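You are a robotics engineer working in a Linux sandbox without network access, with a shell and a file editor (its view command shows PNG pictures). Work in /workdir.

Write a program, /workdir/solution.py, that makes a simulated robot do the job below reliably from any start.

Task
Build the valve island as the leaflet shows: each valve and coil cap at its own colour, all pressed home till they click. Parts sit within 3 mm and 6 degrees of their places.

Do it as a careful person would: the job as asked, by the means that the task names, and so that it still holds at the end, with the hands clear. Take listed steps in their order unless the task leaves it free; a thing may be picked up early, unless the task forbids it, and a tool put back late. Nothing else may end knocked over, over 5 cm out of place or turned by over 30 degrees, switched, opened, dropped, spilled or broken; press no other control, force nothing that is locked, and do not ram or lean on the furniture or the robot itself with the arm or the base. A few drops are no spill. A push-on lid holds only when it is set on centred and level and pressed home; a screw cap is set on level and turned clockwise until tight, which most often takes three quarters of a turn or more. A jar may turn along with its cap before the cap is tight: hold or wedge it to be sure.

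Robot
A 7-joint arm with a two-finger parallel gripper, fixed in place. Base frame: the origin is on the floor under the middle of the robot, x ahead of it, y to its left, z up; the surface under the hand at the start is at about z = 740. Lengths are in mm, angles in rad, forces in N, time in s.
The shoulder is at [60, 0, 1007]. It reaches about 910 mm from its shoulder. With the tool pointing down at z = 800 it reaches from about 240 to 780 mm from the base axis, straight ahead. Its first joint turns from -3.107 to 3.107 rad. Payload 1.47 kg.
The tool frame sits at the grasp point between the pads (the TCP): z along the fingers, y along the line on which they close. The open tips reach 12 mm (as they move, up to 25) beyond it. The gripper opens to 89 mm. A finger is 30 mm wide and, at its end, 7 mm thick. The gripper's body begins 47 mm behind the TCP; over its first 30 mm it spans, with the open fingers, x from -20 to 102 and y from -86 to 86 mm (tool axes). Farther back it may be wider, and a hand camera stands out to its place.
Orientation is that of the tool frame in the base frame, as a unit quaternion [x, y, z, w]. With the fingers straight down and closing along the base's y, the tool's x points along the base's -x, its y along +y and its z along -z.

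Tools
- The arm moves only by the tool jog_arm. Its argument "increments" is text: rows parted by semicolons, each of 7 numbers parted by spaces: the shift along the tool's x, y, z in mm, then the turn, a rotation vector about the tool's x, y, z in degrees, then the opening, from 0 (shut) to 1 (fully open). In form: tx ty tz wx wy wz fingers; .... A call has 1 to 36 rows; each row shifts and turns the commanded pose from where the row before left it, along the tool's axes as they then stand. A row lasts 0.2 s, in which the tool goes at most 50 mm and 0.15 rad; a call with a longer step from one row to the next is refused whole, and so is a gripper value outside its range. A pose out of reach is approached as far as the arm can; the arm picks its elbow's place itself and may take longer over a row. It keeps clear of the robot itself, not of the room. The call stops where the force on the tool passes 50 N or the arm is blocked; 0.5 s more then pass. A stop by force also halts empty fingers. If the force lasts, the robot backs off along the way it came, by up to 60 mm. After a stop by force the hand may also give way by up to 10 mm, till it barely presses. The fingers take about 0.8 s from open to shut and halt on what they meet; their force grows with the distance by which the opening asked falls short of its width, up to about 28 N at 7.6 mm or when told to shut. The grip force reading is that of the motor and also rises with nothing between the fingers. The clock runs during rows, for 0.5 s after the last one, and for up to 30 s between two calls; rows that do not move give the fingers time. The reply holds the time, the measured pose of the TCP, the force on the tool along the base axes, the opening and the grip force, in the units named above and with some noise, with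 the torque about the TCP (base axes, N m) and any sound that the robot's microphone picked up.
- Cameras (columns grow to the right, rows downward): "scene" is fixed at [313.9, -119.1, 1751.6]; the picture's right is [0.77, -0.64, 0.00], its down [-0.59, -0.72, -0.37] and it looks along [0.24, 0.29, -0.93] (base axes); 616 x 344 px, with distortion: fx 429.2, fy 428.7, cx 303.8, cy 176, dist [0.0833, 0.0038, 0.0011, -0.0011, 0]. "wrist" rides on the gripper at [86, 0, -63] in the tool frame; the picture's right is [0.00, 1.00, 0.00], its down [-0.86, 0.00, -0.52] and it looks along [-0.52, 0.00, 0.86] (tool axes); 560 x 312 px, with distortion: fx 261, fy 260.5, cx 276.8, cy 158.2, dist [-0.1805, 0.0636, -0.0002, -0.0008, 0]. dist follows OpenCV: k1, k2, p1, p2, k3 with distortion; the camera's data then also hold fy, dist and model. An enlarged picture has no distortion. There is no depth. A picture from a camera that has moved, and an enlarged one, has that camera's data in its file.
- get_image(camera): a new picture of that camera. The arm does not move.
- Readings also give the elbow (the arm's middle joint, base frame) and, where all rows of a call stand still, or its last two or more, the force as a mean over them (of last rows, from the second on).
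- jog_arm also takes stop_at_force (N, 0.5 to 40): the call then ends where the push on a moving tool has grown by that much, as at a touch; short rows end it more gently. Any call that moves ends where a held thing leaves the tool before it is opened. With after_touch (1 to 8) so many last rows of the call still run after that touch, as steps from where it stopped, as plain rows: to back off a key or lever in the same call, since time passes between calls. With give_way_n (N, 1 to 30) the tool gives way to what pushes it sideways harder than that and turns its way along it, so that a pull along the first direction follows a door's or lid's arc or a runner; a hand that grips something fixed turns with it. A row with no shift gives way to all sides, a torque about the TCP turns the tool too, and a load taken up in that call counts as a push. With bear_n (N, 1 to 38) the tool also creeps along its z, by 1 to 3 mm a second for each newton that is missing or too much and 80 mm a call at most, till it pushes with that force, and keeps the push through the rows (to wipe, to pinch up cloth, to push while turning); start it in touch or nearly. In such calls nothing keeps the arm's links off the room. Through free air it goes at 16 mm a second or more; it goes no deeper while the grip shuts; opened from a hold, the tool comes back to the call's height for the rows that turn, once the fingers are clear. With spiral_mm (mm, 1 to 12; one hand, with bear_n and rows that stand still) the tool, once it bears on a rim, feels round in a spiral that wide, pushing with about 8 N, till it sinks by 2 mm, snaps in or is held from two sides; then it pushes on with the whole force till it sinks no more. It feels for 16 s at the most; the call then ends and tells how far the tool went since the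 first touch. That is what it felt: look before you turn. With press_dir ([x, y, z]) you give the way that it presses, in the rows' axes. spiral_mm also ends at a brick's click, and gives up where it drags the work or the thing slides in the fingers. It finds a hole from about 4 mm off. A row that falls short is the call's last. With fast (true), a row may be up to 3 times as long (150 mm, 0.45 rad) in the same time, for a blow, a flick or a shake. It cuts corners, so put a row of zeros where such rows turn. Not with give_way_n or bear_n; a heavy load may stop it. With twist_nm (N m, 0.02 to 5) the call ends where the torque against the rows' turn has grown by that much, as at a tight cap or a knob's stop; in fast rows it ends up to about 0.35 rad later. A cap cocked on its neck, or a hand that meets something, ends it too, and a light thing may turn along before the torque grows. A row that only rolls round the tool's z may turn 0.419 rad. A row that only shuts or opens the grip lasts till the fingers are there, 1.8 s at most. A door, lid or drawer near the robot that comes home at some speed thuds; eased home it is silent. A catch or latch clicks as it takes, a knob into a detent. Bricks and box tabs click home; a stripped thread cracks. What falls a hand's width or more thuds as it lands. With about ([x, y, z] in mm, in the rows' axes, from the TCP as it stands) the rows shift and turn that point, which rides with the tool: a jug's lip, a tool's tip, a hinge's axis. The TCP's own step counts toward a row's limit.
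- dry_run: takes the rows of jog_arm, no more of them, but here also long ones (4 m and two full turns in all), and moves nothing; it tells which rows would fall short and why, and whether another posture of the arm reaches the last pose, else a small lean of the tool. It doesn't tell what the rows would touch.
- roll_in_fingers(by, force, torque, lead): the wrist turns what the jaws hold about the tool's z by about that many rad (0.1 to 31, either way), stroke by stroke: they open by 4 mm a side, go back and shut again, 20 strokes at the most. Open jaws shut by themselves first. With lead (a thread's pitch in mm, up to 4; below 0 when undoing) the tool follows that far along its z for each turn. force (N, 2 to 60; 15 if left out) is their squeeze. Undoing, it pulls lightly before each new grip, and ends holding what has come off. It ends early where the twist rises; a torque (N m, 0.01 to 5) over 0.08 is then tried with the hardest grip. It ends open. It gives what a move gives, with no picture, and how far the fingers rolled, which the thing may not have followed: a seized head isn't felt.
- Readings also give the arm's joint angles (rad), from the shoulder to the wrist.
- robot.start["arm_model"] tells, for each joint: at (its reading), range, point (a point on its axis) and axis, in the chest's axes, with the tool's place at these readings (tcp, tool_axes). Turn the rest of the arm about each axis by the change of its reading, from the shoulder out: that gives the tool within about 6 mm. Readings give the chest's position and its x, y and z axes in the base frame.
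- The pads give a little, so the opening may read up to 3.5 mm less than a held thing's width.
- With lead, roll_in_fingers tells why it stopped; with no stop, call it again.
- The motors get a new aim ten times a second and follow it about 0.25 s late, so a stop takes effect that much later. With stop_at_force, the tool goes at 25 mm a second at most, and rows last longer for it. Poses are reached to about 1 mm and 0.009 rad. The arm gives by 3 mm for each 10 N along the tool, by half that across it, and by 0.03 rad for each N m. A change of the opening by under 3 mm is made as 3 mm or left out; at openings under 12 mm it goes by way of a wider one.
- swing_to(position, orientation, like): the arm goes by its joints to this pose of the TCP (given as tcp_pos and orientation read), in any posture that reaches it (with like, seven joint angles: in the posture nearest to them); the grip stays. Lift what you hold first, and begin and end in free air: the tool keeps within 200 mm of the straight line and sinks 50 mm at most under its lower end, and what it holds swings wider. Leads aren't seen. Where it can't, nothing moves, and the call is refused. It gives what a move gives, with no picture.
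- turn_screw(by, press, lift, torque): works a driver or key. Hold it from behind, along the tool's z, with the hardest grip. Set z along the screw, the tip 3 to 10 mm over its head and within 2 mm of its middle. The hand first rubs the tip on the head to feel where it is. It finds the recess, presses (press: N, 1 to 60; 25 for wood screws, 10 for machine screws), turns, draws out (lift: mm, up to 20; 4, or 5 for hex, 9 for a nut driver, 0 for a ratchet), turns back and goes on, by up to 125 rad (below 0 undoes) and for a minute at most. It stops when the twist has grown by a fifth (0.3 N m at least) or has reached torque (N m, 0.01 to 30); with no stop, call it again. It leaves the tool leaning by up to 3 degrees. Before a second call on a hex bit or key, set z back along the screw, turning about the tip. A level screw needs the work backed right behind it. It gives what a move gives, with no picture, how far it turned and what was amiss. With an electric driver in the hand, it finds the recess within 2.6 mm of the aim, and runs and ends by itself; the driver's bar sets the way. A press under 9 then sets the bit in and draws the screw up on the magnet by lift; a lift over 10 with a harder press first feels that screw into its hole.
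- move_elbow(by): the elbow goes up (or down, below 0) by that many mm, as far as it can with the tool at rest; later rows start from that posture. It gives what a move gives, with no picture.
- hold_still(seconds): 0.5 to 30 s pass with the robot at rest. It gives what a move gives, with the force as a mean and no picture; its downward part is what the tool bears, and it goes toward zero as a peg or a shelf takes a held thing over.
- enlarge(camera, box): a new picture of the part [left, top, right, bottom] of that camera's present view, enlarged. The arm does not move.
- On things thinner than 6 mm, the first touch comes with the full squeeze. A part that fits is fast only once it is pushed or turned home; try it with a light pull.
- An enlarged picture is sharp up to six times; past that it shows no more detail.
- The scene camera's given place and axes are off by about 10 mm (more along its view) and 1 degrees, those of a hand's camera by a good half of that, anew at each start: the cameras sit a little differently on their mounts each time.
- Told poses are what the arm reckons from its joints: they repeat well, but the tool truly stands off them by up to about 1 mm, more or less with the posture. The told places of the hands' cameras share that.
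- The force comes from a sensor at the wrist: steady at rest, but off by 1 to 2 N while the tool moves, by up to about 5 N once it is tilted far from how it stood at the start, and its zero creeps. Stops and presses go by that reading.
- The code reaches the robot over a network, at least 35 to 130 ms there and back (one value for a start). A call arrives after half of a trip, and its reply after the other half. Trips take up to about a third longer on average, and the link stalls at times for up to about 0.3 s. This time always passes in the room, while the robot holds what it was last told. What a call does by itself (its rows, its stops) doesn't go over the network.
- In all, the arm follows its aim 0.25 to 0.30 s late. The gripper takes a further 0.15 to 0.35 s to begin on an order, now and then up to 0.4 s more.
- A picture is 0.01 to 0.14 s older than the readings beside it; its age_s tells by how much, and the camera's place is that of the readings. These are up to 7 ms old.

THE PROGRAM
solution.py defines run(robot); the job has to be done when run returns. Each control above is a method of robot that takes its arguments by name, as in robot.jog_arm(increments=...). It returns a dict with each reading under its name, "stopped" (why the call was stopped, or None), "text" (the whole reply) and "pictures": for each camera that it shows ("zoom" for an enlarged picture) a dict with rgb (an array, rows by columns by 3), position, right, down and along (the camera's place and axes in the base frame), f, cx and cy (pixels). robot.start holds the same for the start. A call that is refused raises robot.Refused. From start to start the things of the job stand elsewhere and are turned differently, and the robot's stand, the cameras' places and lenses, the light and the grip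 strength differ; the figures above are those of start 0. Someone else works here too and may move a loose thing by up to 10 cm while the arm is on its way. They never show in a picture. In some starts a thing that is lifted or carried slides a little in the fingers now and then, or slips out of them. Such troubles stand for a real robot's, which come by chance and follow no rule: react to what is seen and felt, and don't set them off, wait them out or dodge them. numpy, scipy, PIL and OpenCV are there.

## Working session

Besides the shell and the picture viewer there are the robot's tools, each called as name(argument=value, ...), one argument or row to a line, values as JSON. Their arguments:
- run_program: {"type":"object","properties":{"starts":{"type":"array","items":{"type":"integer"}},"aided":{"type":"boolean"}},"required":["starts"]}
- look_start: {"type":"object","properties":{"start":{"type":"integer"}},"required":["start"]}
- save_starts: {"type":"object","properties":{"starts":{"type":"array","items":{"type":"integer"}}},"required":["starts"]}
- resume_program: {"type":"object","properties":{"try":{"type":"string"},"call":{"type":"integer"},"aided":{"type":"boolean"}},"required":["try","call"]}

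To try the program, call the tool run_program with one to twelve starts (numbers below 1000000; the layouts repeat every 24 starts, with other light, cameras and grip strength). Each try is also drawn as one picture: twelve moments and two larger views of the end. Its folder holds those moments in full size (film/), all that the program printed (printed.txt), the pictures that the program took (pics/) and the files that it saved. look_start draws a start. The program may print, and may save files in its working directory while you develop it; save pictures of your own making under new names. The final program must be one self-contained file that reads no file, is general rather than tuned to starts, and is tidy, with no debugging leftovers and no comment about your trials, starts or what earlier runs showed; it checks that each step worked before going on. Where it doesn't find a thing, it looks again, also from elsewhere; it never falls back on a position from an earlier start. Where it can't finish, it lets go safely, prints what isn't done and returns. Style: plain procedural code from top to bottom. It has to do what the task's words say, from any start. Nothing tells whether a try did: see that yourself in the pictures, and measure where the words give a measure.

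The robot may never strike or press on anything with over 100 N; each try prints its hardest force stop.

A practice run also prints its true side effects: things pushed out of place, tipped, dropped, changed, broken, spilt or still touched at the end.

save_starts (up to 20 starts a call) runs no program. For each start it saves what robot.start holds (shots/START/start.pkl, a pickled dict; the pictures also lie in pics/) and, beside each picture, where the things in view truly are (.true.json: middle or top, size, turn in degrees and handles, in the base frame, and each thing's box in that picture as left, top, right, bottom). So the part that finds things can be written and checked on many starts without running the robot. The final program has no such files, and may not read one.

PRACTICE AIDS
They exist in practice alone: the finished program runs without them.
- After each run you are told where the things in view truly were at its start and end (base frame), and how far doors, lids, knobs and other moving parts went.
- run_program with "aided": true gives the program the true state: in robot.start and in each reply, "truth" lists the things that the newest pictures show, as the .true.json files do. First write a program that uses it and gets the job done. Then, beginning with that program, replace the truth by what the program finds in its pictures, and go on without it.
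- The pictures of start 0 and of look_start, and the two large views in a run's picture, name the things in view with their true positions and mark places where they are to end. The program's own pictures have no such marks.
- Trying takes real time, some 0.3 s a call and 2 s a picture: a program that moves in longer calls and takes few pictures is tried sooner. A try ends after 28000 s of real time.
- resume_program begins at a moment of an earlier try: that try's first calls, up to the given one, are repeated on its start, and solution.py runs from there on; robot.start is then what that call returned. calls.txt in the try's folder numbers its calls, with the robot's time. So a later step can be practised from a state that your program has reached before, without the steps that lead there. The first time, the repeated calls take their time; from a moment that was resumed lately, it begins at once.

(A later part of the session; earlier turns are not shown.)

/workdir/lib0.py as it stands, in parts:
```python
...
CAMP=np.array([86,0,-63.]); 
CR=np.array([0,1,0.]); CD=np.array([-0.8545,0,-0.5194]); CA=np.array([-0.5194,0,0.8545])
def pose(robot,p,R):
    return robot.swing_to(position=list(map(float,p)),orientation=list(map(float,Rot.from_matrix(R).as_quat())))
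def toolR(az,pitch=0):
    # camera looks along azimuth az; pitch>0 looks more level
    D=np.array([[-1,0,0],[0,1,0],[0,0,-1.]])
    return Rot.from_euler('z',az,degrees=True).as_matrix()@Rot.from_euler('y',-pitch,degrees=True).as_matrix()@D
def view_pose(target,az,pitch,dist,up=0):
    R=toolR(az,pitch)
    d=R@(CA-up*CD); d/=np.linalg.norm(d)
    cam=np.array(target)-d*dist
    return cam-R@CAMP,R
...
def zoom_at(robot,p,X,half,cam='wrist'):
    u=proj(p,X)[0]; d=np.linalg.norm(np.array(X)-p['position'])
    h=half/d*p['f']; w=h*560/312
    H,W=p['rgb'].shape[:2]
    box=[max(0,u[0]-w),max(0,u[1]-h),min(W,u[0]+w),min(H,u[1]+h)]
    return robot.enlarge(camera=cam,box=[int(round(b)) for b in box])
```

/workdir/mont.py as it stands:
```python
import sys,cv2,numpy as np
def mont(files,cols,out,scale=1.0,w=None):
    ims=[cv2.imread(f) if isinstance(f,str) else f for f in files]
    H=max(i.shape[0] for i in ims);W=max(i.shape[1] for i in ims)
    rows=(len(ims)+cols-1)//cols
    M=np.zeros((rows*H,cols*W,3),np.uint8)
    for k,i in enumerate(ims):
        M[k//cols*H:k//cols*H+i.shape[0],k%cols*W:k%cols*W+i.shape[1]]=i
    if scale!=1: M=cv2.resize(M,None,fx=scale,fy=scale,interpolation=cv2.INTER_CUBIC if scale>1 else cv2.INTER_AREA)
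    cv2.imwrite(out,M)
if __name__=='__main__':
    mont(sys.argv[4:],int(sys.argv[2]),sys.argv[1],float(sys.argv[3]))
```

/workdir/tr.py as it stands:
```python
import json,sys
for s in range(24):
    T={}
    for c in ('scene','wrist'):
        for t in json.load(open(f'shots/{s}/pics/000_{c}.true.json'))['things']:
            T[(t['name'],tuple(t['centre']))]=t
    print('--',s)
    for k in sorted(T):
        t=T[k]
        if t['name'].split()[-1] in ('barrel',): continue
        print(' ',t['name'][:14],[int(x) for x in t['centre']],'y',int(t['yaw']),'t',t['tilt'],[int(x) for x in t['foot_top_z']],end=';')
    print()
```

View /workdir/v/a.png

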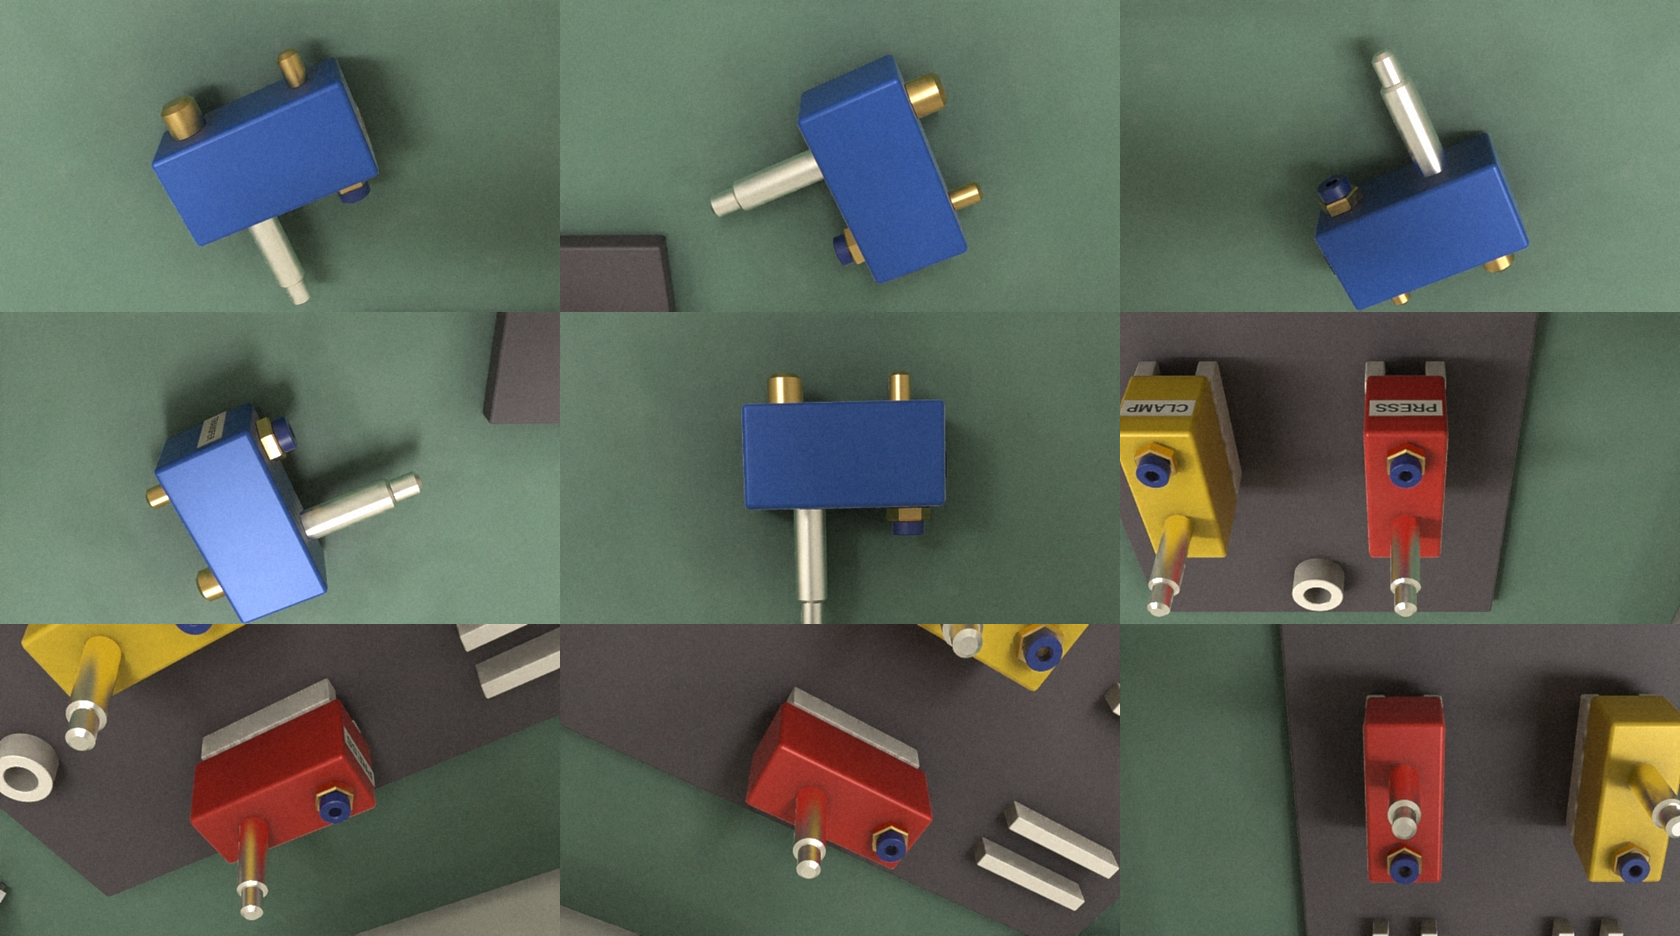

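View /workdir/v/b.png

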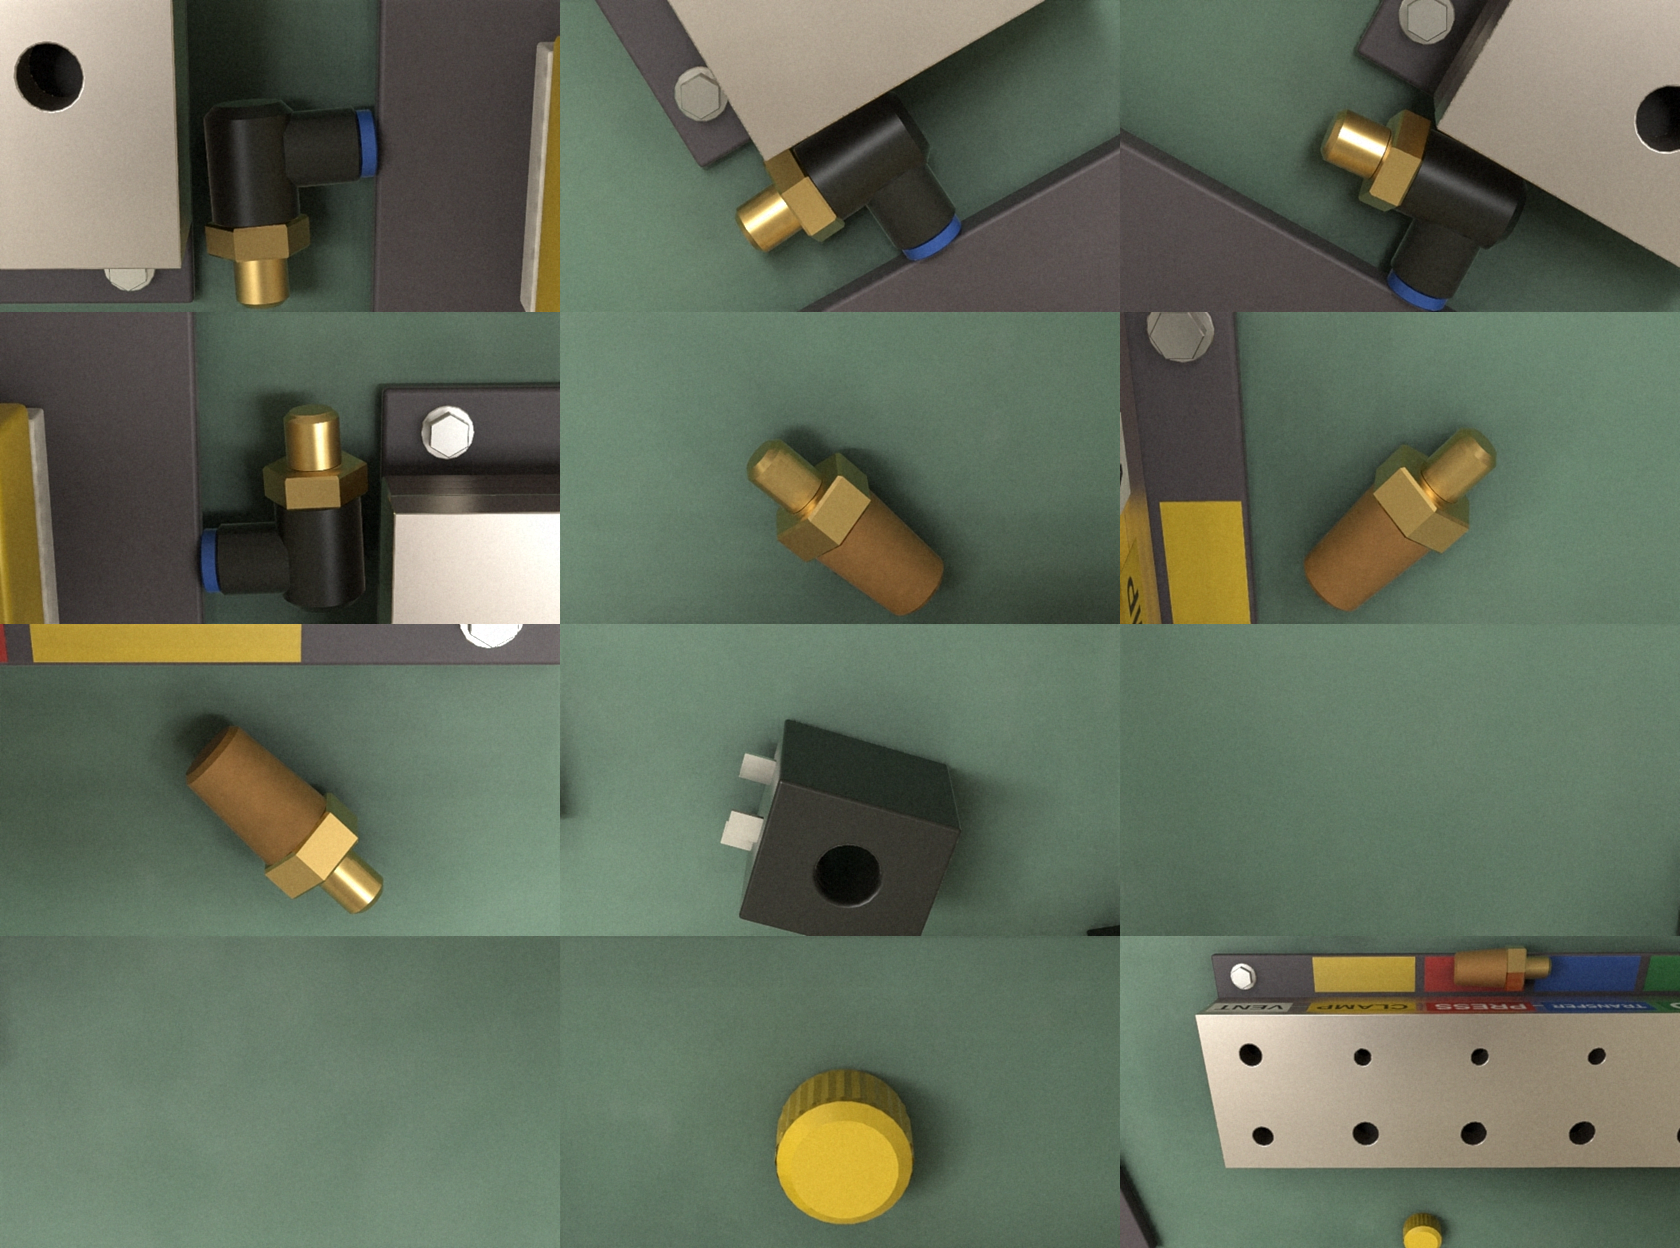

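View /workdir/v/c.png

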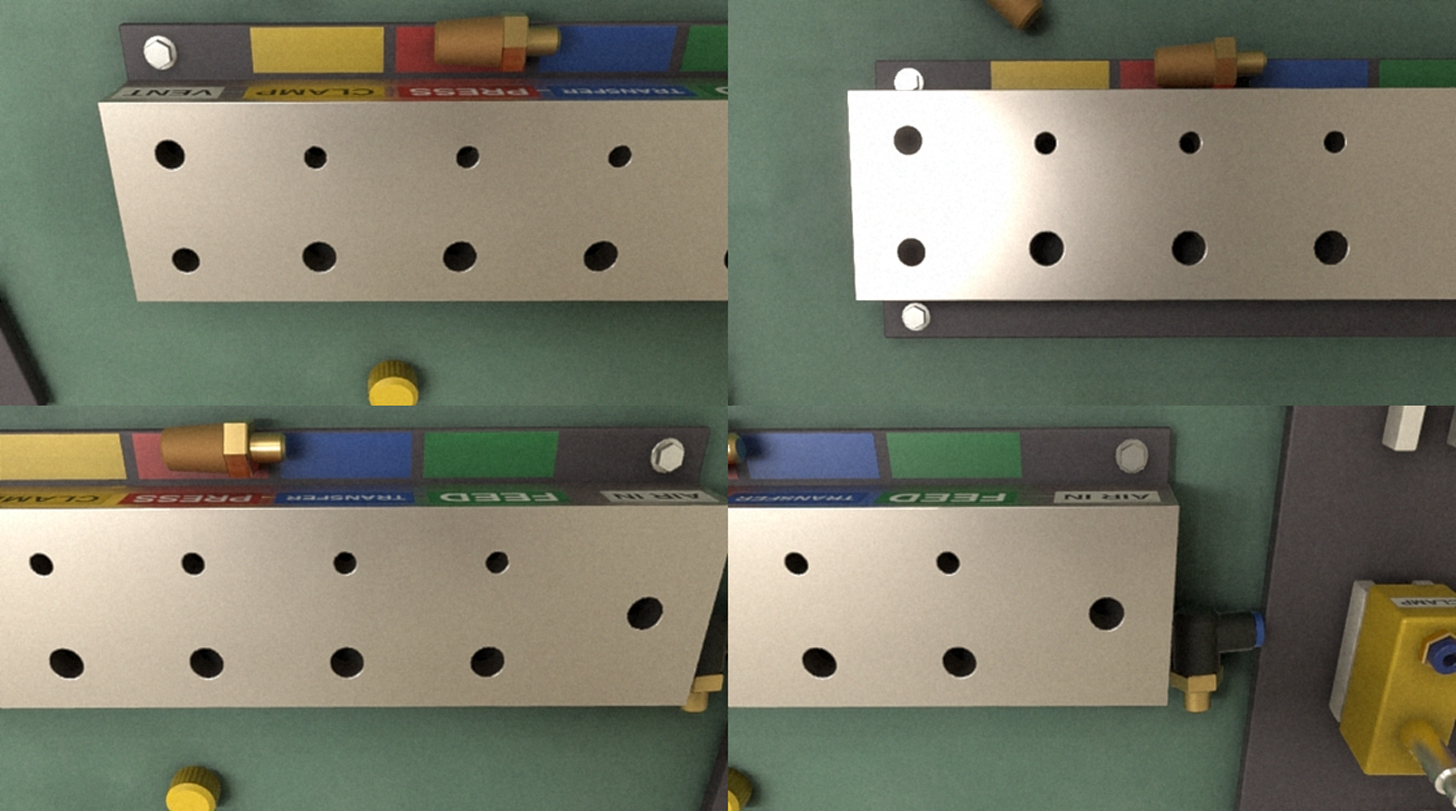

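```bash
cd /workdir; sed -i 's/range(24)/list(range(15,26))+[48]/' tr.py; python3 tr.py | sed 's/ solenoid//g; s/bronze //g; s/coil ca[p]*/cap/g; s/  */ /g'; python3 - <<'E'
import pickle
for s in list(range(26))+[48]:
    d=pickle.load(open(f'shots/{s}/start.pkl','rb'))
    p=d['pictures']['scene'];w=d['pictures']['wrist']
    print(s,d['tcp_pos'],d['chest position'][2],p['position'],p['along'],p['f'],p['rgb'].shape[:2],w['f'],w['rgb'].shape[:2],(w['position']-d['tcp_pos']).round(1),w['along'][0])
E
```

```text
-- 15
 blue cap [546, -168, 756] y -17 t 0 [749, 763]; blue valve [430, 210, 752] y -108 t 90 [740, 764]; silence [447, -275, 747] y 64 t 94 [739, 756]; silence [624, -227, 756] y 49 t 96 [747, 765]; coil board [587, -155, 750] y -90 t 0 [740, 761]; green cap [457, 42, 747] y 65 t 0 [740, 754]; green valve [376, 351, 759] y -164 t 82 [739, 780]; inlet elbow [670, 40, 758] y 147 t 180 [740, 777]; red cap [584, -225, 756] y 7 t 0 [749, 763]; red valve [581, 378, 761] y -47 t 90 [749, 773]; coil [626, -171, 762] y 95 t 0 [749, 775]; coil [633, 11, 756] y 153 t 10 [740, 772]; coil [679, -119, 762] y -90 t 0 [749, 775]; coil [739, -180, 753] y 25 t 0 [740, 766]; yellow cap [390, -57, 747] y -43 t 0 [740, 754]; yellow valve [548, 283, 761] y -74 t 82 [739, 783];
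-- 16
 blue cap [513, 44, 756] y -81 t 0 [749, 763]; blue valve [471, 499, 762] y -175 t 75 [738, 786]; silence [484, 240, 747] y 123 t 94 [739, 756]; silence [774, 46, 747] y -140 t 94 [739, 756]; green cap [528, 122, 756] y 155 t 0 [749, 763]; green valve [493, 592, 763] y 95 t 62 [736, 791]; inlet elbow [629, 180, 750] y -40 t 78 [736, 765]; red cap [520, -5, 756] y -81 t 0 [749, 763]; red valve [646, 617, 761] y 89 t 90 [749, 773]; coil [563, 40, 762] y -94 t 0 [749, 775]; coil [591, -13, 762] y -173 t 0 [749, 775]; coil [634, 125, 762] y -107 t 0 [749, 775]; coil [688, -33, 752] y 119 t 90 [740, 764]; stop tube [512, -150, 759] y -90 t 0 [749, 769]; yellow cap [524, 199, 750] y 13 t 19 [739, 760]; yellow valve [664, 429, 760] y -161 t 71 [737, 783];
-- 17
 blue cap [508, 4, 756] y -93 t 0 [749, 763]; blue valve [456, 487, 760] y -97 t 78 [738, 781]; silence [724, 247, 747] y 25 t 94 [739, 756]; silence [729, 204, 747] y 56 t 94 [739, 756]; coil board [540, 3, 750] y -93 t 0 [740, 761]; green cap [511, 54, 756] y -93 t 0 [749, 763]; green valve [481, 662, 753] y 98 t 88 [740, 766]; inlet elbow [466, 322, 758] y -80 t 180 [740, 777]; red cap [475, -58, 756] y 1 t 0 [749, 763]; red valve [609, 619, 761] y 94 t 90 [749, 773]; coil [599, -67, 762] y -127 t 0 [749, 775]; coil [643, -8, 762] y 42 t 0 [749, 775]; coil [691, 124, 753] y -5 t 0 [740, 766]; coil [742, -78, 753] y 179 t 0 [740, 766]; yellow cap [602, 111, 747] y -92 t 0 [740, 754]; yellow valve [535, 475, 759] y -97 t 88 [740, 779];
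-- 18
 blue cap [555, -5, 756] y -90 t 0 [749, 763]; blue valve [503, 347, 752] y -37 t 90 [740, 764]; silence [433, 253, 747] y -146 t 94 [739, 756]; silence [434, 44, 747] y -141 t 94 [739, 756]; green cap [460, 126, 747] y 126 t 0 [740, 754]; inlet elbow [572, 547, 758] y 112 t 94 [746, 770]; red cap [555, -55, 756] y -90 t 0 [749, 763]; red valve [503, 532, 787] y -99 t 0 [751, 823]; coil [506, -110, 753] y -158 t 0 [740, 766]; coil [614, 48, 762] y -61 t 0 [749, 775]; coil [769, -116, 753] y -85 t 0 [740, 766]; coil [771, -34, 753] y -133 t 0 [740, 766]; stop tube [512, -200, 759] y -90 t 0 [749, 769]; yellow cap [531, 131, 751] y -27 t 0 [744, 758]; yellow valve [467, 489, 761] y -147 t 90 [749, 773];
-- 19
 blue cap [460, -396, 756] y -135 t 0 [749, 763]; blue valve [710, -48, 787] y -120 t 0 [751, 823]; silence [353, -329, 747] y -70 t 94 [739, 756]; silence [648, -361, 747] y 152 t 94 [739, 756]; green cap [484, -332, 756] y 90 t 0 [749, 763]; green valve [685, 33, 755] y 150 t 111 [730, 780]; inlet elbow [673, -92, 749] y -16 t 94 [737, 761]; red cap [400, -424, 756] y 67 t 0 [749, 763]; red valve [858, 49, 752] y 114 t 90 [740, 764]; coil [478, -465, 762] y -135 t 0 [749, 775]; coil [488, -525, 762] y 104 t 0 [749, 775]; coil [529, -414, 762] y -135 t 0 [749, 775]; coil [627, -471, 753] y -137 t 0 [740, 766]; yellow cap [560, -148, 747] y -106 t 0 [740, 754]; yellow valve [783, -54, 762] y 137 t 87 [749, 776];
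-- 20
 blue cap [580, -67, 756] y -70 t 0 [749, 763]; blue valve [446, 399, 763] y -171 t 64 [736, 790]; silence [458, 42, 747] y -82 t 94 [739, 756]; silence [658, 188, 747] y 85 t 94 [739, 756]; green cap [552, 13, 756] y -79 t 0 [749, 763]; green valve [498, 524, 761] y 124 t 69 [737, 785]; inlet elbow [673, 415, 758] y 90 t 95 [746, 770]; red cap [567, -147, 747] y -68 t 0 [740, 754]; red valve [623, 451, 761] y -29 t 90 [749, 773]; coil [616, -163, 753] y -160 t 0 [740, 766]; coil [618, 18, 762] y 56 t 0 [749, 775]; coil [668, -34, 762] y -154 t 0 [749, 775]; coil [756, -52, 753] y -5 t 0 [740, 766]; yellow cap [406, 32, 747] y 8 t 0 [740, 754]; yellow valve [650, 307, 752] y -180 t 90 [740, 764];
-- 21
 blue cap [471, -413, 756] y -130 t 0 [749, 763]; blue valve [609, 23, 752] y -164 t 94 [738, 766]; silence [387, -281, 747] y 105 t 94 [739, 756]; silence [551, -256, 749] y 45 t 78 [734, 763]; green cap [514, -388, 756] y 88 t 0 [749, 763]; green valve [750, 142, 764] y 36 t 63 [736, 793]; inlet elbow [788, -264, 758] y -78 t 180 [740, 777]; red cap [439, -452, 756] y -130 t 0 [749, 763]; red valve [749, -59, 761] y -130 t 90 [749, 773]; coil [530, -460, 762] y -79 t 0 [749, 775]; coil [556, -537, 762] y 106 t 0 [749, 775]; coil [581, -393, 759] y -178 t 21 [740, 777]; coil [589, -465, 762] y -130 t 0 [749, 775]; valve board [750, 19, 750] y -144 t 0 [740, 761]; yellow cap [519, -302, 750] y -43 t 22 [738, 761]; yellow valve [710, -28, 763] y -144 t 83 [746, 780];
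-- 22
 blue cap [498, -80, 756] y -97 t 0 [749, 763]; blue valve [351, 275, 752] y -158 t 90 [740, 764]; silence [449, -6, 756] y 115 t 94 [748, 765]; silence [511, 209, 747] y 166 t 94 [735, 760]; green cap [532, 104, 751] y 167 t 0 [744, 758]; green valve [341, 428, 761] y 163 t 90 [749, 773]; inlet elbow [609, 441, 751] y -7 t 91 [736, 766]; red cap [492, -130, 756] y -97 t 0 [749, 763]; red valve [463, 490, 756] y 105 t 99 [735, 777]; coil [541, -102, 762] y -19 t 0 [749, 775]; coil [630, -154, 762] y 177 t 0 [749, 775]; coil [647, 84, 753] y 137 t 0 [740, 766]; coil [720, 144, 753] y 151 t 0 [740, 766]; valve board [487, 392, 750] y -75 t 0 [740, 761]; yellow cap [451, 100, 747] y -148 t 0 [740, 754]; yellow valve [524, 385, 764] y 98 t 84 [748, 779];
-- 23
 blue cap [555, 95, 756] y -90 t 0 [749, 763]; blue valve [394, 517, 752] y 132 t 90 [740, 764]; silence [447, 136, 747] y 20 t 94 [739, 756]; silence [735, 310, 747] y -137 t 94 [739, 756]; green cap [558, 195, 747] y 70 t 180 [740, 754]; green valve [412, 596, 752] y -80 t 90 [740, 764]; inlet elbow [463, 350, 758] y -68 t 180 [740, 777]; red cap [555, 45, 756] y -90 t 0 [749, 763]; coil [632, 94, 762] y 169 t 0 [749, 775]; coil [666, 311, 753] y -157 t 0 [740, 766]; coil [674, 228, 753] y 176 t 0 [740, 766]; coil [765, 32, 753] y 53 t 0 [740, 766]; stop tube [512, -100, 759] y -90 t 0 [749, 769]; yellow cap [429, 240, 747] y 139 t 0 [740, 754]; yellow valve [600, 565, 787] y -100 t 0 [751, 823];
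-- 24
 blue cap [532, -148, 756] y -82 t 0 [749, 763]; blue valve [410, 277, 752] y 23 t 90 [740, 764]; silence [504, 46, 747] y 136 t 94 [739, 756]; silence [533, 118, 751] y 1 t 94 [743, 760]; green cap [525, -98, 756] y -82 t 0 [749, 763]; green valve [432, 437, 752] y -67 t 90 [740, 764]; inlet elbow [604, 280, 749] y -46 t 94 [737, 761]; red cap [539, -197, 756] y -82 t 0 [749, 763]; red valve [599, 409, 787] y -90 t 0 [751, 823]; coil [573, -181, 762] y 101 t 0 [749, 775]; coil [674, -2, 753] y 163 t 0 [740, 766]; coil [707, 56, 753] y 10 t 0 [740, 766]; coil [760, -144, 753] y 95 t 0 [740, 766]; valve board [587, 373, 750] y -90 t 0 [740, 761]; yellow cap [664, 90, 747] y 32 t 0 [740, 754]; yellow valve [599, 337, 787] y -90 t 0 [751, 823];
-- 25
 blue cap [465, -396, 756] y -96 t 0 [749, 763]; blue valve [699, -81, 752] y -94 t 90 [740, 764]; silence [331, -402, 747] y -125 t 94 [739, 756]; silence [502, -229, 747] y -120 t 94 [739, 756]; green cap [463, -343, 756] y -140 t 0 [749, 763]; green valve [827, 58, 763] y 42 t 64 [736, 789]; inlet elbow [531, -144, 749] y 141 t 94 [737, 761]; red cap [428, -429, 756] y 156 t 0 [749, 763]; red valve [884, -41, 787] y -127 t 0 [751, 823]; coil [505, -441, 762] y -12 t 0 [749, 775]; coil [511, -524, 762] y -123 t 0 [749, 775]; coil [577, -407, 762] y 4 t 0 [749, 775]; coil [582, -508, 752] y 114 t 90 [740, 764]; yellow cap [474, -268, 749] y -31 t 85 [736, 762]; yellow valve [828, -137, 762] y -127 t 76 [738, 786];
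-- 48
 blue cap [532, -148, 756] y -82 t 0 [749, 763]; blue valve [410, 277, 752] y 23 t 90 [740, 764]; silence [504, 47, 747] y 136 t 94 [739, 756]; silence [533, 118, 751] y 1 t 94 [743, 760]; coil board [564, -143, 750] y -82 t 0 [740, 761]; green cap [525, -98, 756] y -82 t 0 [749, 763]; green valve [432, 437, 752] y -67 t 90 [740, 764]; inlet elbow [604, 281, 749] y -46 t 94 [737, 761]; red cap [539, -197, 756] y -82 t 0 [749, 763]; red valve [599, 409, 787] y -90 t 0 [751, 823]; coil [574, -181, 762] y 101 t 0 [749, 775]; coil [674, -2, 753] y 163 t 0 [740, 766]; coil [707, 57, 753] y 10 t 0 [740, 766]; coil [760, -143, 753] y 95 t 0 [740, 766]; yellow cap [664, 91, 747] y 32 t 0 [740, 754]; yellow valve [599, 337, 787] y -90 t 0 [751, 823];
0 [441.8, -300.9, 1013.6] 1006.9 [ 313.9 -119.1 1751.6] [ 0.2371  0.287  -0.9281] 429.2 (344, 616) 261.0 (312, 560) [-86.5  -0.1  64.2] 0.5194
1 [457.5, -74.6, 1000.3] 1006.9 [ 125.5 -379.8 1589.4] [ 0.5169  0.0907 -0.8513] 385.3 (344, 616) 261.0 (312, 560) [-86.3  -0.2  64. ] 0.5188
2 [392.6, -244.9, 1056.5] 1007.0 [ 280.5  189.4 1808.7] [ 0.187  -0.0133 -0.9823] 363.3 (344, 616) 261.0 (312, 560) [-86.   -0.4  64.3] 0.5167
3 [328.7, -286.3, 1092.8] 1006.9 [ 194.3  200.4 1786.3] [ 0.3193 -0.098  -0.9426] 450.9 (344, 616) 261.0 (312, 560) [-86.4   0.1  64.3] 0.5153
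4 [434.1, -198.7, 1058.6] 1007.0 [-101.  -181.9 1663. ] [ 0.3736 -0.3142 -0.8727] 330.3 (344, 616) 261.0 (312, 560) [-86.3   0.1  64.2] 0.5163
5 [357.8, 134.2, 1070.2] 1007.2 [ 121.9 -398.4 1491. ] [ 0.4446  0.528  -0.7236] 392.5 (344, 616) 261.0 (312, 560) [-86.5   0.1  64.2] 0.5177
6 [484.7, -181.9, 1056.0] 1007.1 [-167.3 -568.9 1474.1] [ 0.6869  0.263  -0.6775] 463.0 (344, 616) 261.0 (312, 560) [-86.1   0.1  64.2] 0.5167
7 [328.6, 381.4, 1010.9] 1007.0 [ 310.6 -401.1 1604. ] [ 0.2441  0.5721 -0.783 ] 446.6 (344, 616) 261.0 (312, 560) [-86.2   0.   64.5] 0.5176
8 [219.5, 414.7, 1056.2] 1007.0 [ 222.2 -470.2 1351.6] [ 0.3185  0.7792 -0.5398] 463.0 (344, 616) 261.0 (312, 560) [-86.2   0.   64.3] 0.5167
9 [372.6, 137.8, 1095.9] 1007.0 [ 186.5 -446.4 1442.2] [ 0.4173  0.6204 -0.664 ] 443.6 (344, 616) 261.0 (312, 560) [-86.4  -0.2  64.4] 0.5184
10 [-161.7, -404.2, 1095.8] 1007.0 [ 112.9 -294.9 1755.8] [ 0.1748 -0.2666 -0.9478] 400.6 (344, 616) 261.0 (312, 560) [-86.4  -0.1  64.2] 0.5156
11 [458.5, -65.7, 1093.2] 1007.0 [ -99.3 -465.7 1514. ] [ 0.646   0.178  -0.7423] 441.6 (344, 616) 261.0 (312, 560) [-86.3   0.2  64.4] 0.5185
12 [142.5, 347.1, 1064.3] 1007.0 [ 117.9 -121.3 1616. ] [ 0.4186  0.3902 -0.8201] 405.2 (344, 616) 261.0 (312, 560) [-86.4  -0.2  64. ] 0.5173
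13 [126.3, -407.9, 1064.1] 1007.1 [ -35.2 -600.4 1563.2] [ 0.5927  0.2101 -0.7775] 428.1 (344, 616) 261.0 (312, 560) [-88.   -0.2  63.3] 0.5169
14 [457.6, -71.3, 1031.1] 1006.9 [-226.8 -474.6 1394.5] [ 0.7895  0.2112 -0.5763] 463.0 (344, 616) 261.0 (312, 560) [-86.4  -0.2  64.3] 0.5175
15 [432.7, -1.7, 1040.8] 1007.0 [ 270.6 -625.4 1390.7] [ 0.2602  0.7227 -0.6403] 382.9 (344, 616) 261.0 (312, 560) [-86.    0.2  64.5] 0.5152
16 [458.9, -63.7, 1040.5] 1007.0 [ 198.9  189.6 1733.3] [ 0.3273  0.0802 -0.9415] 415.2 (344, 616) 261.0 (312, 560) [-86.3  -0.1  64.4] 0.5164
17 [425.6, 142.6, 1002.8] 1007.0 [ 256.1   48.  1798.6] [ 0.2962  0.2078 -0.9322] 463.0 (344, 616) 261.0 (312, 560) [-86.4   0.   64.2] 0.5173
18 [456.3, -278.1, 988.4] 1007.1 [ -68.4 -415.4 1366.5] [ 0.6734  0.5407 -0.5041] 463.0 (344, 616) 261.0 (312, 560) [-86.2  -0.2  64.2] 0.5169
19 [390.9, 21.9, 1053.9] 1007.1 [ -42.  -486.1 1426.2] [ 0.7155  0.2408 -0.6558] 433.7 (344, 616) 261.0 (312, 560) [-86.2  -0.3  64.3] 0.5172
20 [450.4, -286.4, 1014.9] 1006.9 [ 135.9  145.  1744.1] [ 0.3932  0.0271 -0.919 ] 433.0 (344, 616) 261.0 (312, 560) [-86.6  -0.6  64.2] 0.5179
21 [435.8, -29.8, 1050.9] 1007.0 [  -2.3 -543.3 1476.9] [ 0.6533  0.3192 -0.6865] 463.0 (344, 616) 261.0 (312, 560) [-86.4   0.3  64.3] 0.5162
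22 [439.8, 204.8, 1091.0] 1007.0 [ 205.6 -664.9 1769.1] [ 0.2485  0.6295 -0.7362] 463.0 (344, 616) 261.0 (312, 560) [-86.3  -0.1  64.1] 0.5178
23 [391.5, -3.6, 1047.2] 1007.1 [  55.3 -680.  1561.8] [ 0.4136  0.7286 -0.546 ] 463.0 (344, 616) 261.0 (312, 560) [-86.3  -0.3  64.6] 0.5163
24 [424.3, 324.2, 1028.7] 1007.3 [ 186.7 -698.  1804.8] [ 0.2416  0.6249 -0.7423] 463.0 (344, 616) 261.0 (312, 560) [-86.2  -0.1  64.4] 0.5156
25 [471.4, 57.3, 1070.7] 1006.8 [ -37.2 -523.4 1353.9] [ 0.7062  0.3395 -0.6213] 378.6 (344, 616) 261.0 (312, 560) [-86.   -0.2  64.3] 0.5153
48 [453.3, -42.4, 994.9] 1007.0 [  21.2 -984.4 1232.4] [ 0.3821  0.8724 -0.3048] 463.0 (344, 616) 261.0 (312, 560) [-86.5  -0.1  64.1] 0.5176
```

```bash
cd /workdir; cat lib0.py > solution.py; cat >> solution.py <<'E'
import time
def run(robot):
    out=[]
    def look(name,T,az,pitch,dist,half,up=0.15):
        p,R=view_pose(T,az,pitch,dist,up)
        try:
            r=pose(robot,p,R)
        except robot.Refused as e:
            print(name,'refused',e); return
        w=dict(robot.start['pictures']['wrist']); 
        Rt=Rot.from_quat(r['orientation']).as_matrix()
        w['position']=r['tcp_pos']+Rt@CAMP; w['right']=Rt@CR; w['down']=Rt@CD; w['along']=Rt@CA
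        z=zoom_at(robot,w,T,half)['pictures']['zoom']
        out.append(dict(name=name,z=z,tcp=r['tcp_pos'],q=r['orientation'],j=r['joint angles']))
    # gripper seen from the scene camera
    sc=robot.start['pictures']['scene']
    P=np.array([470,60,1250.])
    a=P-sc['position']; a/=np.linalg.norm(a)
    zt=np.cross(a,[0,0,1.]); zt/=np.linalg.norm(zt)
    zt=np.cross(zt,a); zt=-zt if zt[0]<0 else zt
    for name,R in (('side',np.c_[np.cross(a,zt),a,zt]),('front',np.c_[a,np.cross(zt,a),zt])):
        try: r=pose(robot,P,R)
        except robot.Refused as e: print(e); continue
        for g in (1,0.3,0):
            t=time.time()
            r=robot.jog_arm(increments=f'0 0 0 0 0 0 {g}'); print(time.time()-t,r.keys(),r.get('pictures',{}).keys(),r['finger_gap'],r['finger_force'])
            z=zoom_at(robot,sc,P-zt*50,110,'scene')['pictures']['zoom']
            out.append(dict(name=name,z=z,tcp=r['tcp_pos'],q=r['orientation'],g=r['finger_gap']))
    print(r['text'])
    r=pose(robot,[500,100,1000],toolR(0))
    for g in (0,0.15,0.3,0.65,1):
        r=robot.jog_arm(increments=f'0 0 0 0 0 0 {g}')
        z=robot.enlarge(camera='wrist',box=[80,150,480,311])['pictures']['zoom']
        out.append(dict(name='fing',z=z,tcp=r['tcp_pos'],q=r['orientation'],g=r['finger_gap']))
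    r=robot.dry_run(increments='0 0 50 0 0 0 1; -500 0 0 0 0 0 1'); print(r)
    r=robot.dry_run(increments='0 0 50 0 0 0 1; 0 0 0 0 0 90 1; 0 0 0 0 0 90 1'); print(r)
    for az in (0,45,90,135,180,-45,-90):
        for pt,d,h in ((-10,250,85),(10,200,85)):
            look('man',[588,160,770],az,pt,d,h)
    pickle.dump(out,open('look1.pkl','wb'))
E
```

```text
(no output)
```

run_program(
  starts=[0],
)

```text
start 0: the program crashed; ended at 0 s after 2 calls; force stops 0; side effects: none; picture: runs/008_start0/film.png
truly, at the start (base frame, mm): solenoid coil middle [674.0, -2.0, 753.0], turned 163.0 degrees; solenoid coil middle [574.0, -181.0, 762.0], turned 101.0 degrees; solenoid coil middle [707.0, 57.0, 753.0], turned 10.0 degrees; solenoid coil middle [760.0, -143.0, 753.0], turned 95.0 degrees; green valve middle [432.0, 437.0, 752.0], turned -67.0 degrees; green coil cap middle [525.0, -98.0, 756.0], turned -82.0 degrees; blue valve middle [410.0, 277.0, 752.0], turned 23.0 degrees; blue coil cap middle [532.0, -148.0, 756.0], turned -82.0 degrees; red valve middle [599.0, 409.0, 787.0], turned -90.0 degrees; red coil cap middle [539.0, -197.0, 756.0], turned -82.0 degrees; yellow valve middle [599.0, 337.0, 787.0], turned -90.0 degrees; yellow coil cap middle [664.0, 91.0, 747.0], turned 32.0 degrees; bronze silencer middle [504.0, 47.0, 747.0], turned 136.0 degrees; bronze silencer middle [533.0, 118.0, 751.0], turned 1.0 degrees; inlet elbow middle [604.0, 281.0, 749.0], turned -46.0 degrees; clear barrel middle [512.0, -393.0, 784.0], turned -90.0 degrees
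truly, at the end (base frame, mm): solenoid coil middle [674.0, -2.0, 753.0], turned 163.0 degrees; solenoid coil middle [574.0, -181.0, 762.0], turned 101.0 degrees; solenoid coil middle [707.0, 57.0, 753.0], turned 10.0 degrees; solenoid coil middle [760.0, -143.0, 753.0], turned 95.0 degrees; green valve middle [432.0, 437.0, 752.0], turned -67.0 degrees; green coil cap middle [525.0, -98.0, 756.0], turned -82.0 degrees; blue valve middle [410.0, 277.0, 752.0], turned 23.0 degrees; blue coil cap middle [532.0, -148.0, 756.0], turned -82.0 degrees; red valve middle [599.0, 409.0, 787.0], turned -90.0 degrees; red coil cap middle [539.0, -197.0, 756.0], turned -82.0 degrees; yellow valve middle [599.0, 337.0, 787.0], turned -90.0 degrees; yellow coil cap middle [664.0, 91.0, 747.0], turned 32.0 degrees; bronze silencer middle [504.0, 47.0, 747.0], turned 136.0 degrees; bronze silencer middle [533.0, 118.0, 751.0], turned 1.0 degrees; inlet elbow middle [604.0, 281.0, 749.0], turned -46.0 degrees; clear barrel middle [512.0, -393.0, 784.0], turned -90.0 degrees
it found no way there; nothing moved
it found no way there; nothing moved
Traceback (most recent call last):
  File "solution.py", line 58, in run
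    print(r['text'])
          ^
UnboundLocalError: cannot access local variable 'r' where it is not associated with a value
```

```bash
cd /workdir; python3 - <<'E'
s=open('solution.py').read()
a=s.index("    P=np.array([470,60,1250.])"); b=s.index("        try: r=pose(robot,P,R)")
s=s[:a]+"""    P=np.array([330,-330,1010.])
    a=P-sc['position']; a/=np.linalg.norm(a)
    zt=np.array([0,0,-1.]); zt-=a*(zt@a); zt/=np.linalg.norm(zt)
    for name,R in (('side',np.c_[np.cross(a,zt),a,zt]),('front',np.c_[a,np.cross(zt,a),zt])):
"""+s[b:]
open('solution.py','w').write(s)
E
```

```text
(no output)
```

run_program(
  starts=[48],
)

```text
start 48: the program ran to its end; ended at 51 s after 55 calls; force stops 0; side effects: none; picture: runs/009_start48/film.png
truly, at the start (base frame, mm): solenoid coil middle [674.0, -2.0, 753.0], turned 163.0 degrees; solenoid coil middle [574.0, -181.0, 762.0], turned 101.0 degrees; solenoid coil middle [707.0, 57.0, 753.0], turned 10.0 degrees; solenoid coil middle [760.0, -143.0, 753.0], turned 95.0 degrees; green valve middle [432.0, 437.0, 752.0], turned -67.0 degrees; green coil cap middle [525.0, -98.0, 756.0], turned -82.0 degrees; blue valve middle [410.0, 277.0, 752.0], turned 23.0 degrees; blue coil cap middle [532.0, -148.0, 756.0], turned -82.0 degrees; red valve middle [599.0, 409.0, 787.0], turned -90.0 degrees; red coil cap middle [539.0, -197.0, 756.0], turned -82.0 degrees; yellow valve middle [599.0, 337.0, 787.0], turned -90.0 degrees; yellow coil cap middle [664.0, 91.0, 747.0], turned 32.0 degrees; bronze silencer middle [504.0, 47.0, 747.0], turned 136.0 degrees; bronze silencer middle [533.0, 118.0, 751.0], turned 1.0 degrees; inlet elbow middle [604.0, 281.0, 749.0], turned -46.0 degrees;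 coil board middle [564.0, -143.0, 750.0], turned -82.0 degrees
truly, at the end (base frame, mm): solenoid coil middle [674.0, -2.0, 753.0], turned 163.0 degrees; solenoid coil middle [574.0, -181.0, 762.0], turned 101.0 degrees; solenoid coil middle [707.0, 57.0, 753.0], turned 10.0 degrees; solenoid coil middle [760.0, -143.0, 753.0], turned 95.0 degrees; green valve middle [432.0, 437.0, 752.0], turned -67.0 degrees; green coil cap middle [525.0, -98.0, 756.0], turned -82.0 degrees; blue valve middle [410.0, 277.0, 752.0], turned 23.0 degrees; blue coil cap middle [532.0, -148.0, 756.0], turned -82.0 degrees; red valve middle [599.0, 409.0, 787.0], turned -90.0 degrees; red coil cap middle [539.0, -197.0, 756.0], turned -82.0 degrees; yellow valve middle [599.0, 337.0, 787.0], turned -90.0 degrees; yellow coil cap middle [664.0, 91.0, 747.0], turned 32.0 degrees; bronze silencer middle [504.0, 47.0, 747.0], turned 136.0 degrees; bronze silencer middle [533.0, 118.0, 751.0], turned 1.0 degrees; valve board middle [587.0, 373.0, 750.0], turned -90.0 degrees; valve island leaflet middle [857.0, 223.0, 873.0], turned -87.0 degrees
"joints allow a turn about the tool's z of", 'chest position', 'chest axes', 'pictures']) dict_keys([]) 88.8 0.1
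1.4407672882080078 dict_keys(['stopped', 'text', 'clock', 'tcp_pos', 'orientation', 'contact_force', 'mean force', 'torque', 'finger_gap', 'finger_force', 'joint angles', 'elbow', "joints allow a turn about the tool's z of", 'chest position', 'chest axes', 'pictures']) dict_keys([]) 26.8 0.1
1.2011349201202393 dict_keys(['stopped', 'text', 'clock', 'tcp_pos', 'orientation', 'contact_force', 'mean force', 'torque', 'finger_gap', 'finger_force', 'joint angles', 'elbow', "joints allow a turn about the tool's z of", 'chest position', 'chest axes', 'pictures']) dict_keys([]) 0.0 22.6
1.3612771034240723 dict_keys(['stopped', 'text', 'clock', 'tcp_pos', 'orientation', 'contact_force', 'mean force', 'torque', 'finger_gap', 'finger_force', 'joint angles', 'elbow', "joints allow a turn about the tool's z of", 'chest position', 'chest axes', 'pictures']) dict_keys([]) 88.8 0.0
1.204543113708496 dict_keys(['stopped', 'text', 'clock', 'tcp_pos', 'orientation', 'contact_force', 'mean force', 'torque', 'finger_gap', 'finger_force', 'joint angles', 'elbow', "joints allow a turn about the tool's z of", 'chest position', 'chest axes', 'pictures']) dict_keys([]) 27.1 0.0
1.148780107498169 dict_keys(['stopped', 'text', 'clock', 'tcp_pos', 'orientation', 'contact_force', 'mean force', 'torque', 'finger_gap', 'finger_force', 'joint angles', 'elbow', "joints allow a turn about the tool's z of", 'chest position', 'chest axes', 'pictures']) dict_keys([]) 0.0 21.7
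clock: 12.4
tcp_pos: [329.9, -330.4, 1009.7]
orientation: [0.837, 0.528, -0.125, 0.078]
contact_force: [0.2, 0.3, 0.0]
mean force: [0.01, 0.32, -0.02]
torque: [-0.05, 0.03, 0.0]
finger_gap: 0.0
finger_force: 21.7
joint angles: [-0.386, -0.257, -0.33, 2.206, -0.407, 1.133, -1.67]
elbow: [29.2, -6.1, 1302.9]
joints allow a turn about the tool's z of: [4.887, -1.396]
chest position: [0.0, 0.2, 1007.0]
chest axes: [[1.0, 0.0, 0.0], [0.0, 1.0, 0.0], [0.0, 0.0, 1.0]]
{'stopped': None, 'text': 'would fall short: row 2 (row 2: joint 7 at its end (1 is at the shoulder); short by 251.0 mm and 0.0 rad; no clear posture reaches the last pose from here)', 'would fall short': 'row 2 (row 2: joint 7 at its end (1 is at the shoulder); short by 251.0 mm and 0.0 rad; no clear posture reaches the last pose from here)', 'pictures': {}}
{'stopped': None, 'text': 'every row is in reach', 'every row is in reach': '', 'pictures': {}}
```

```bash
cd /workdir; python3 - <<'E'
import cv2,glob
from mont import mont
fs=sorted(glob.glob('runs/009_start48/pics/*zoom.png'))
mont(fs[:6],3,'v/a.png',1.0)
mont(fs[6:11]+['runs/009_start48/pics/000_scene.png'],3,'v/b.png',1.0)
mont(fs[11:],4,'v/c.png',.8)
E
```

```text
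(no output)
```

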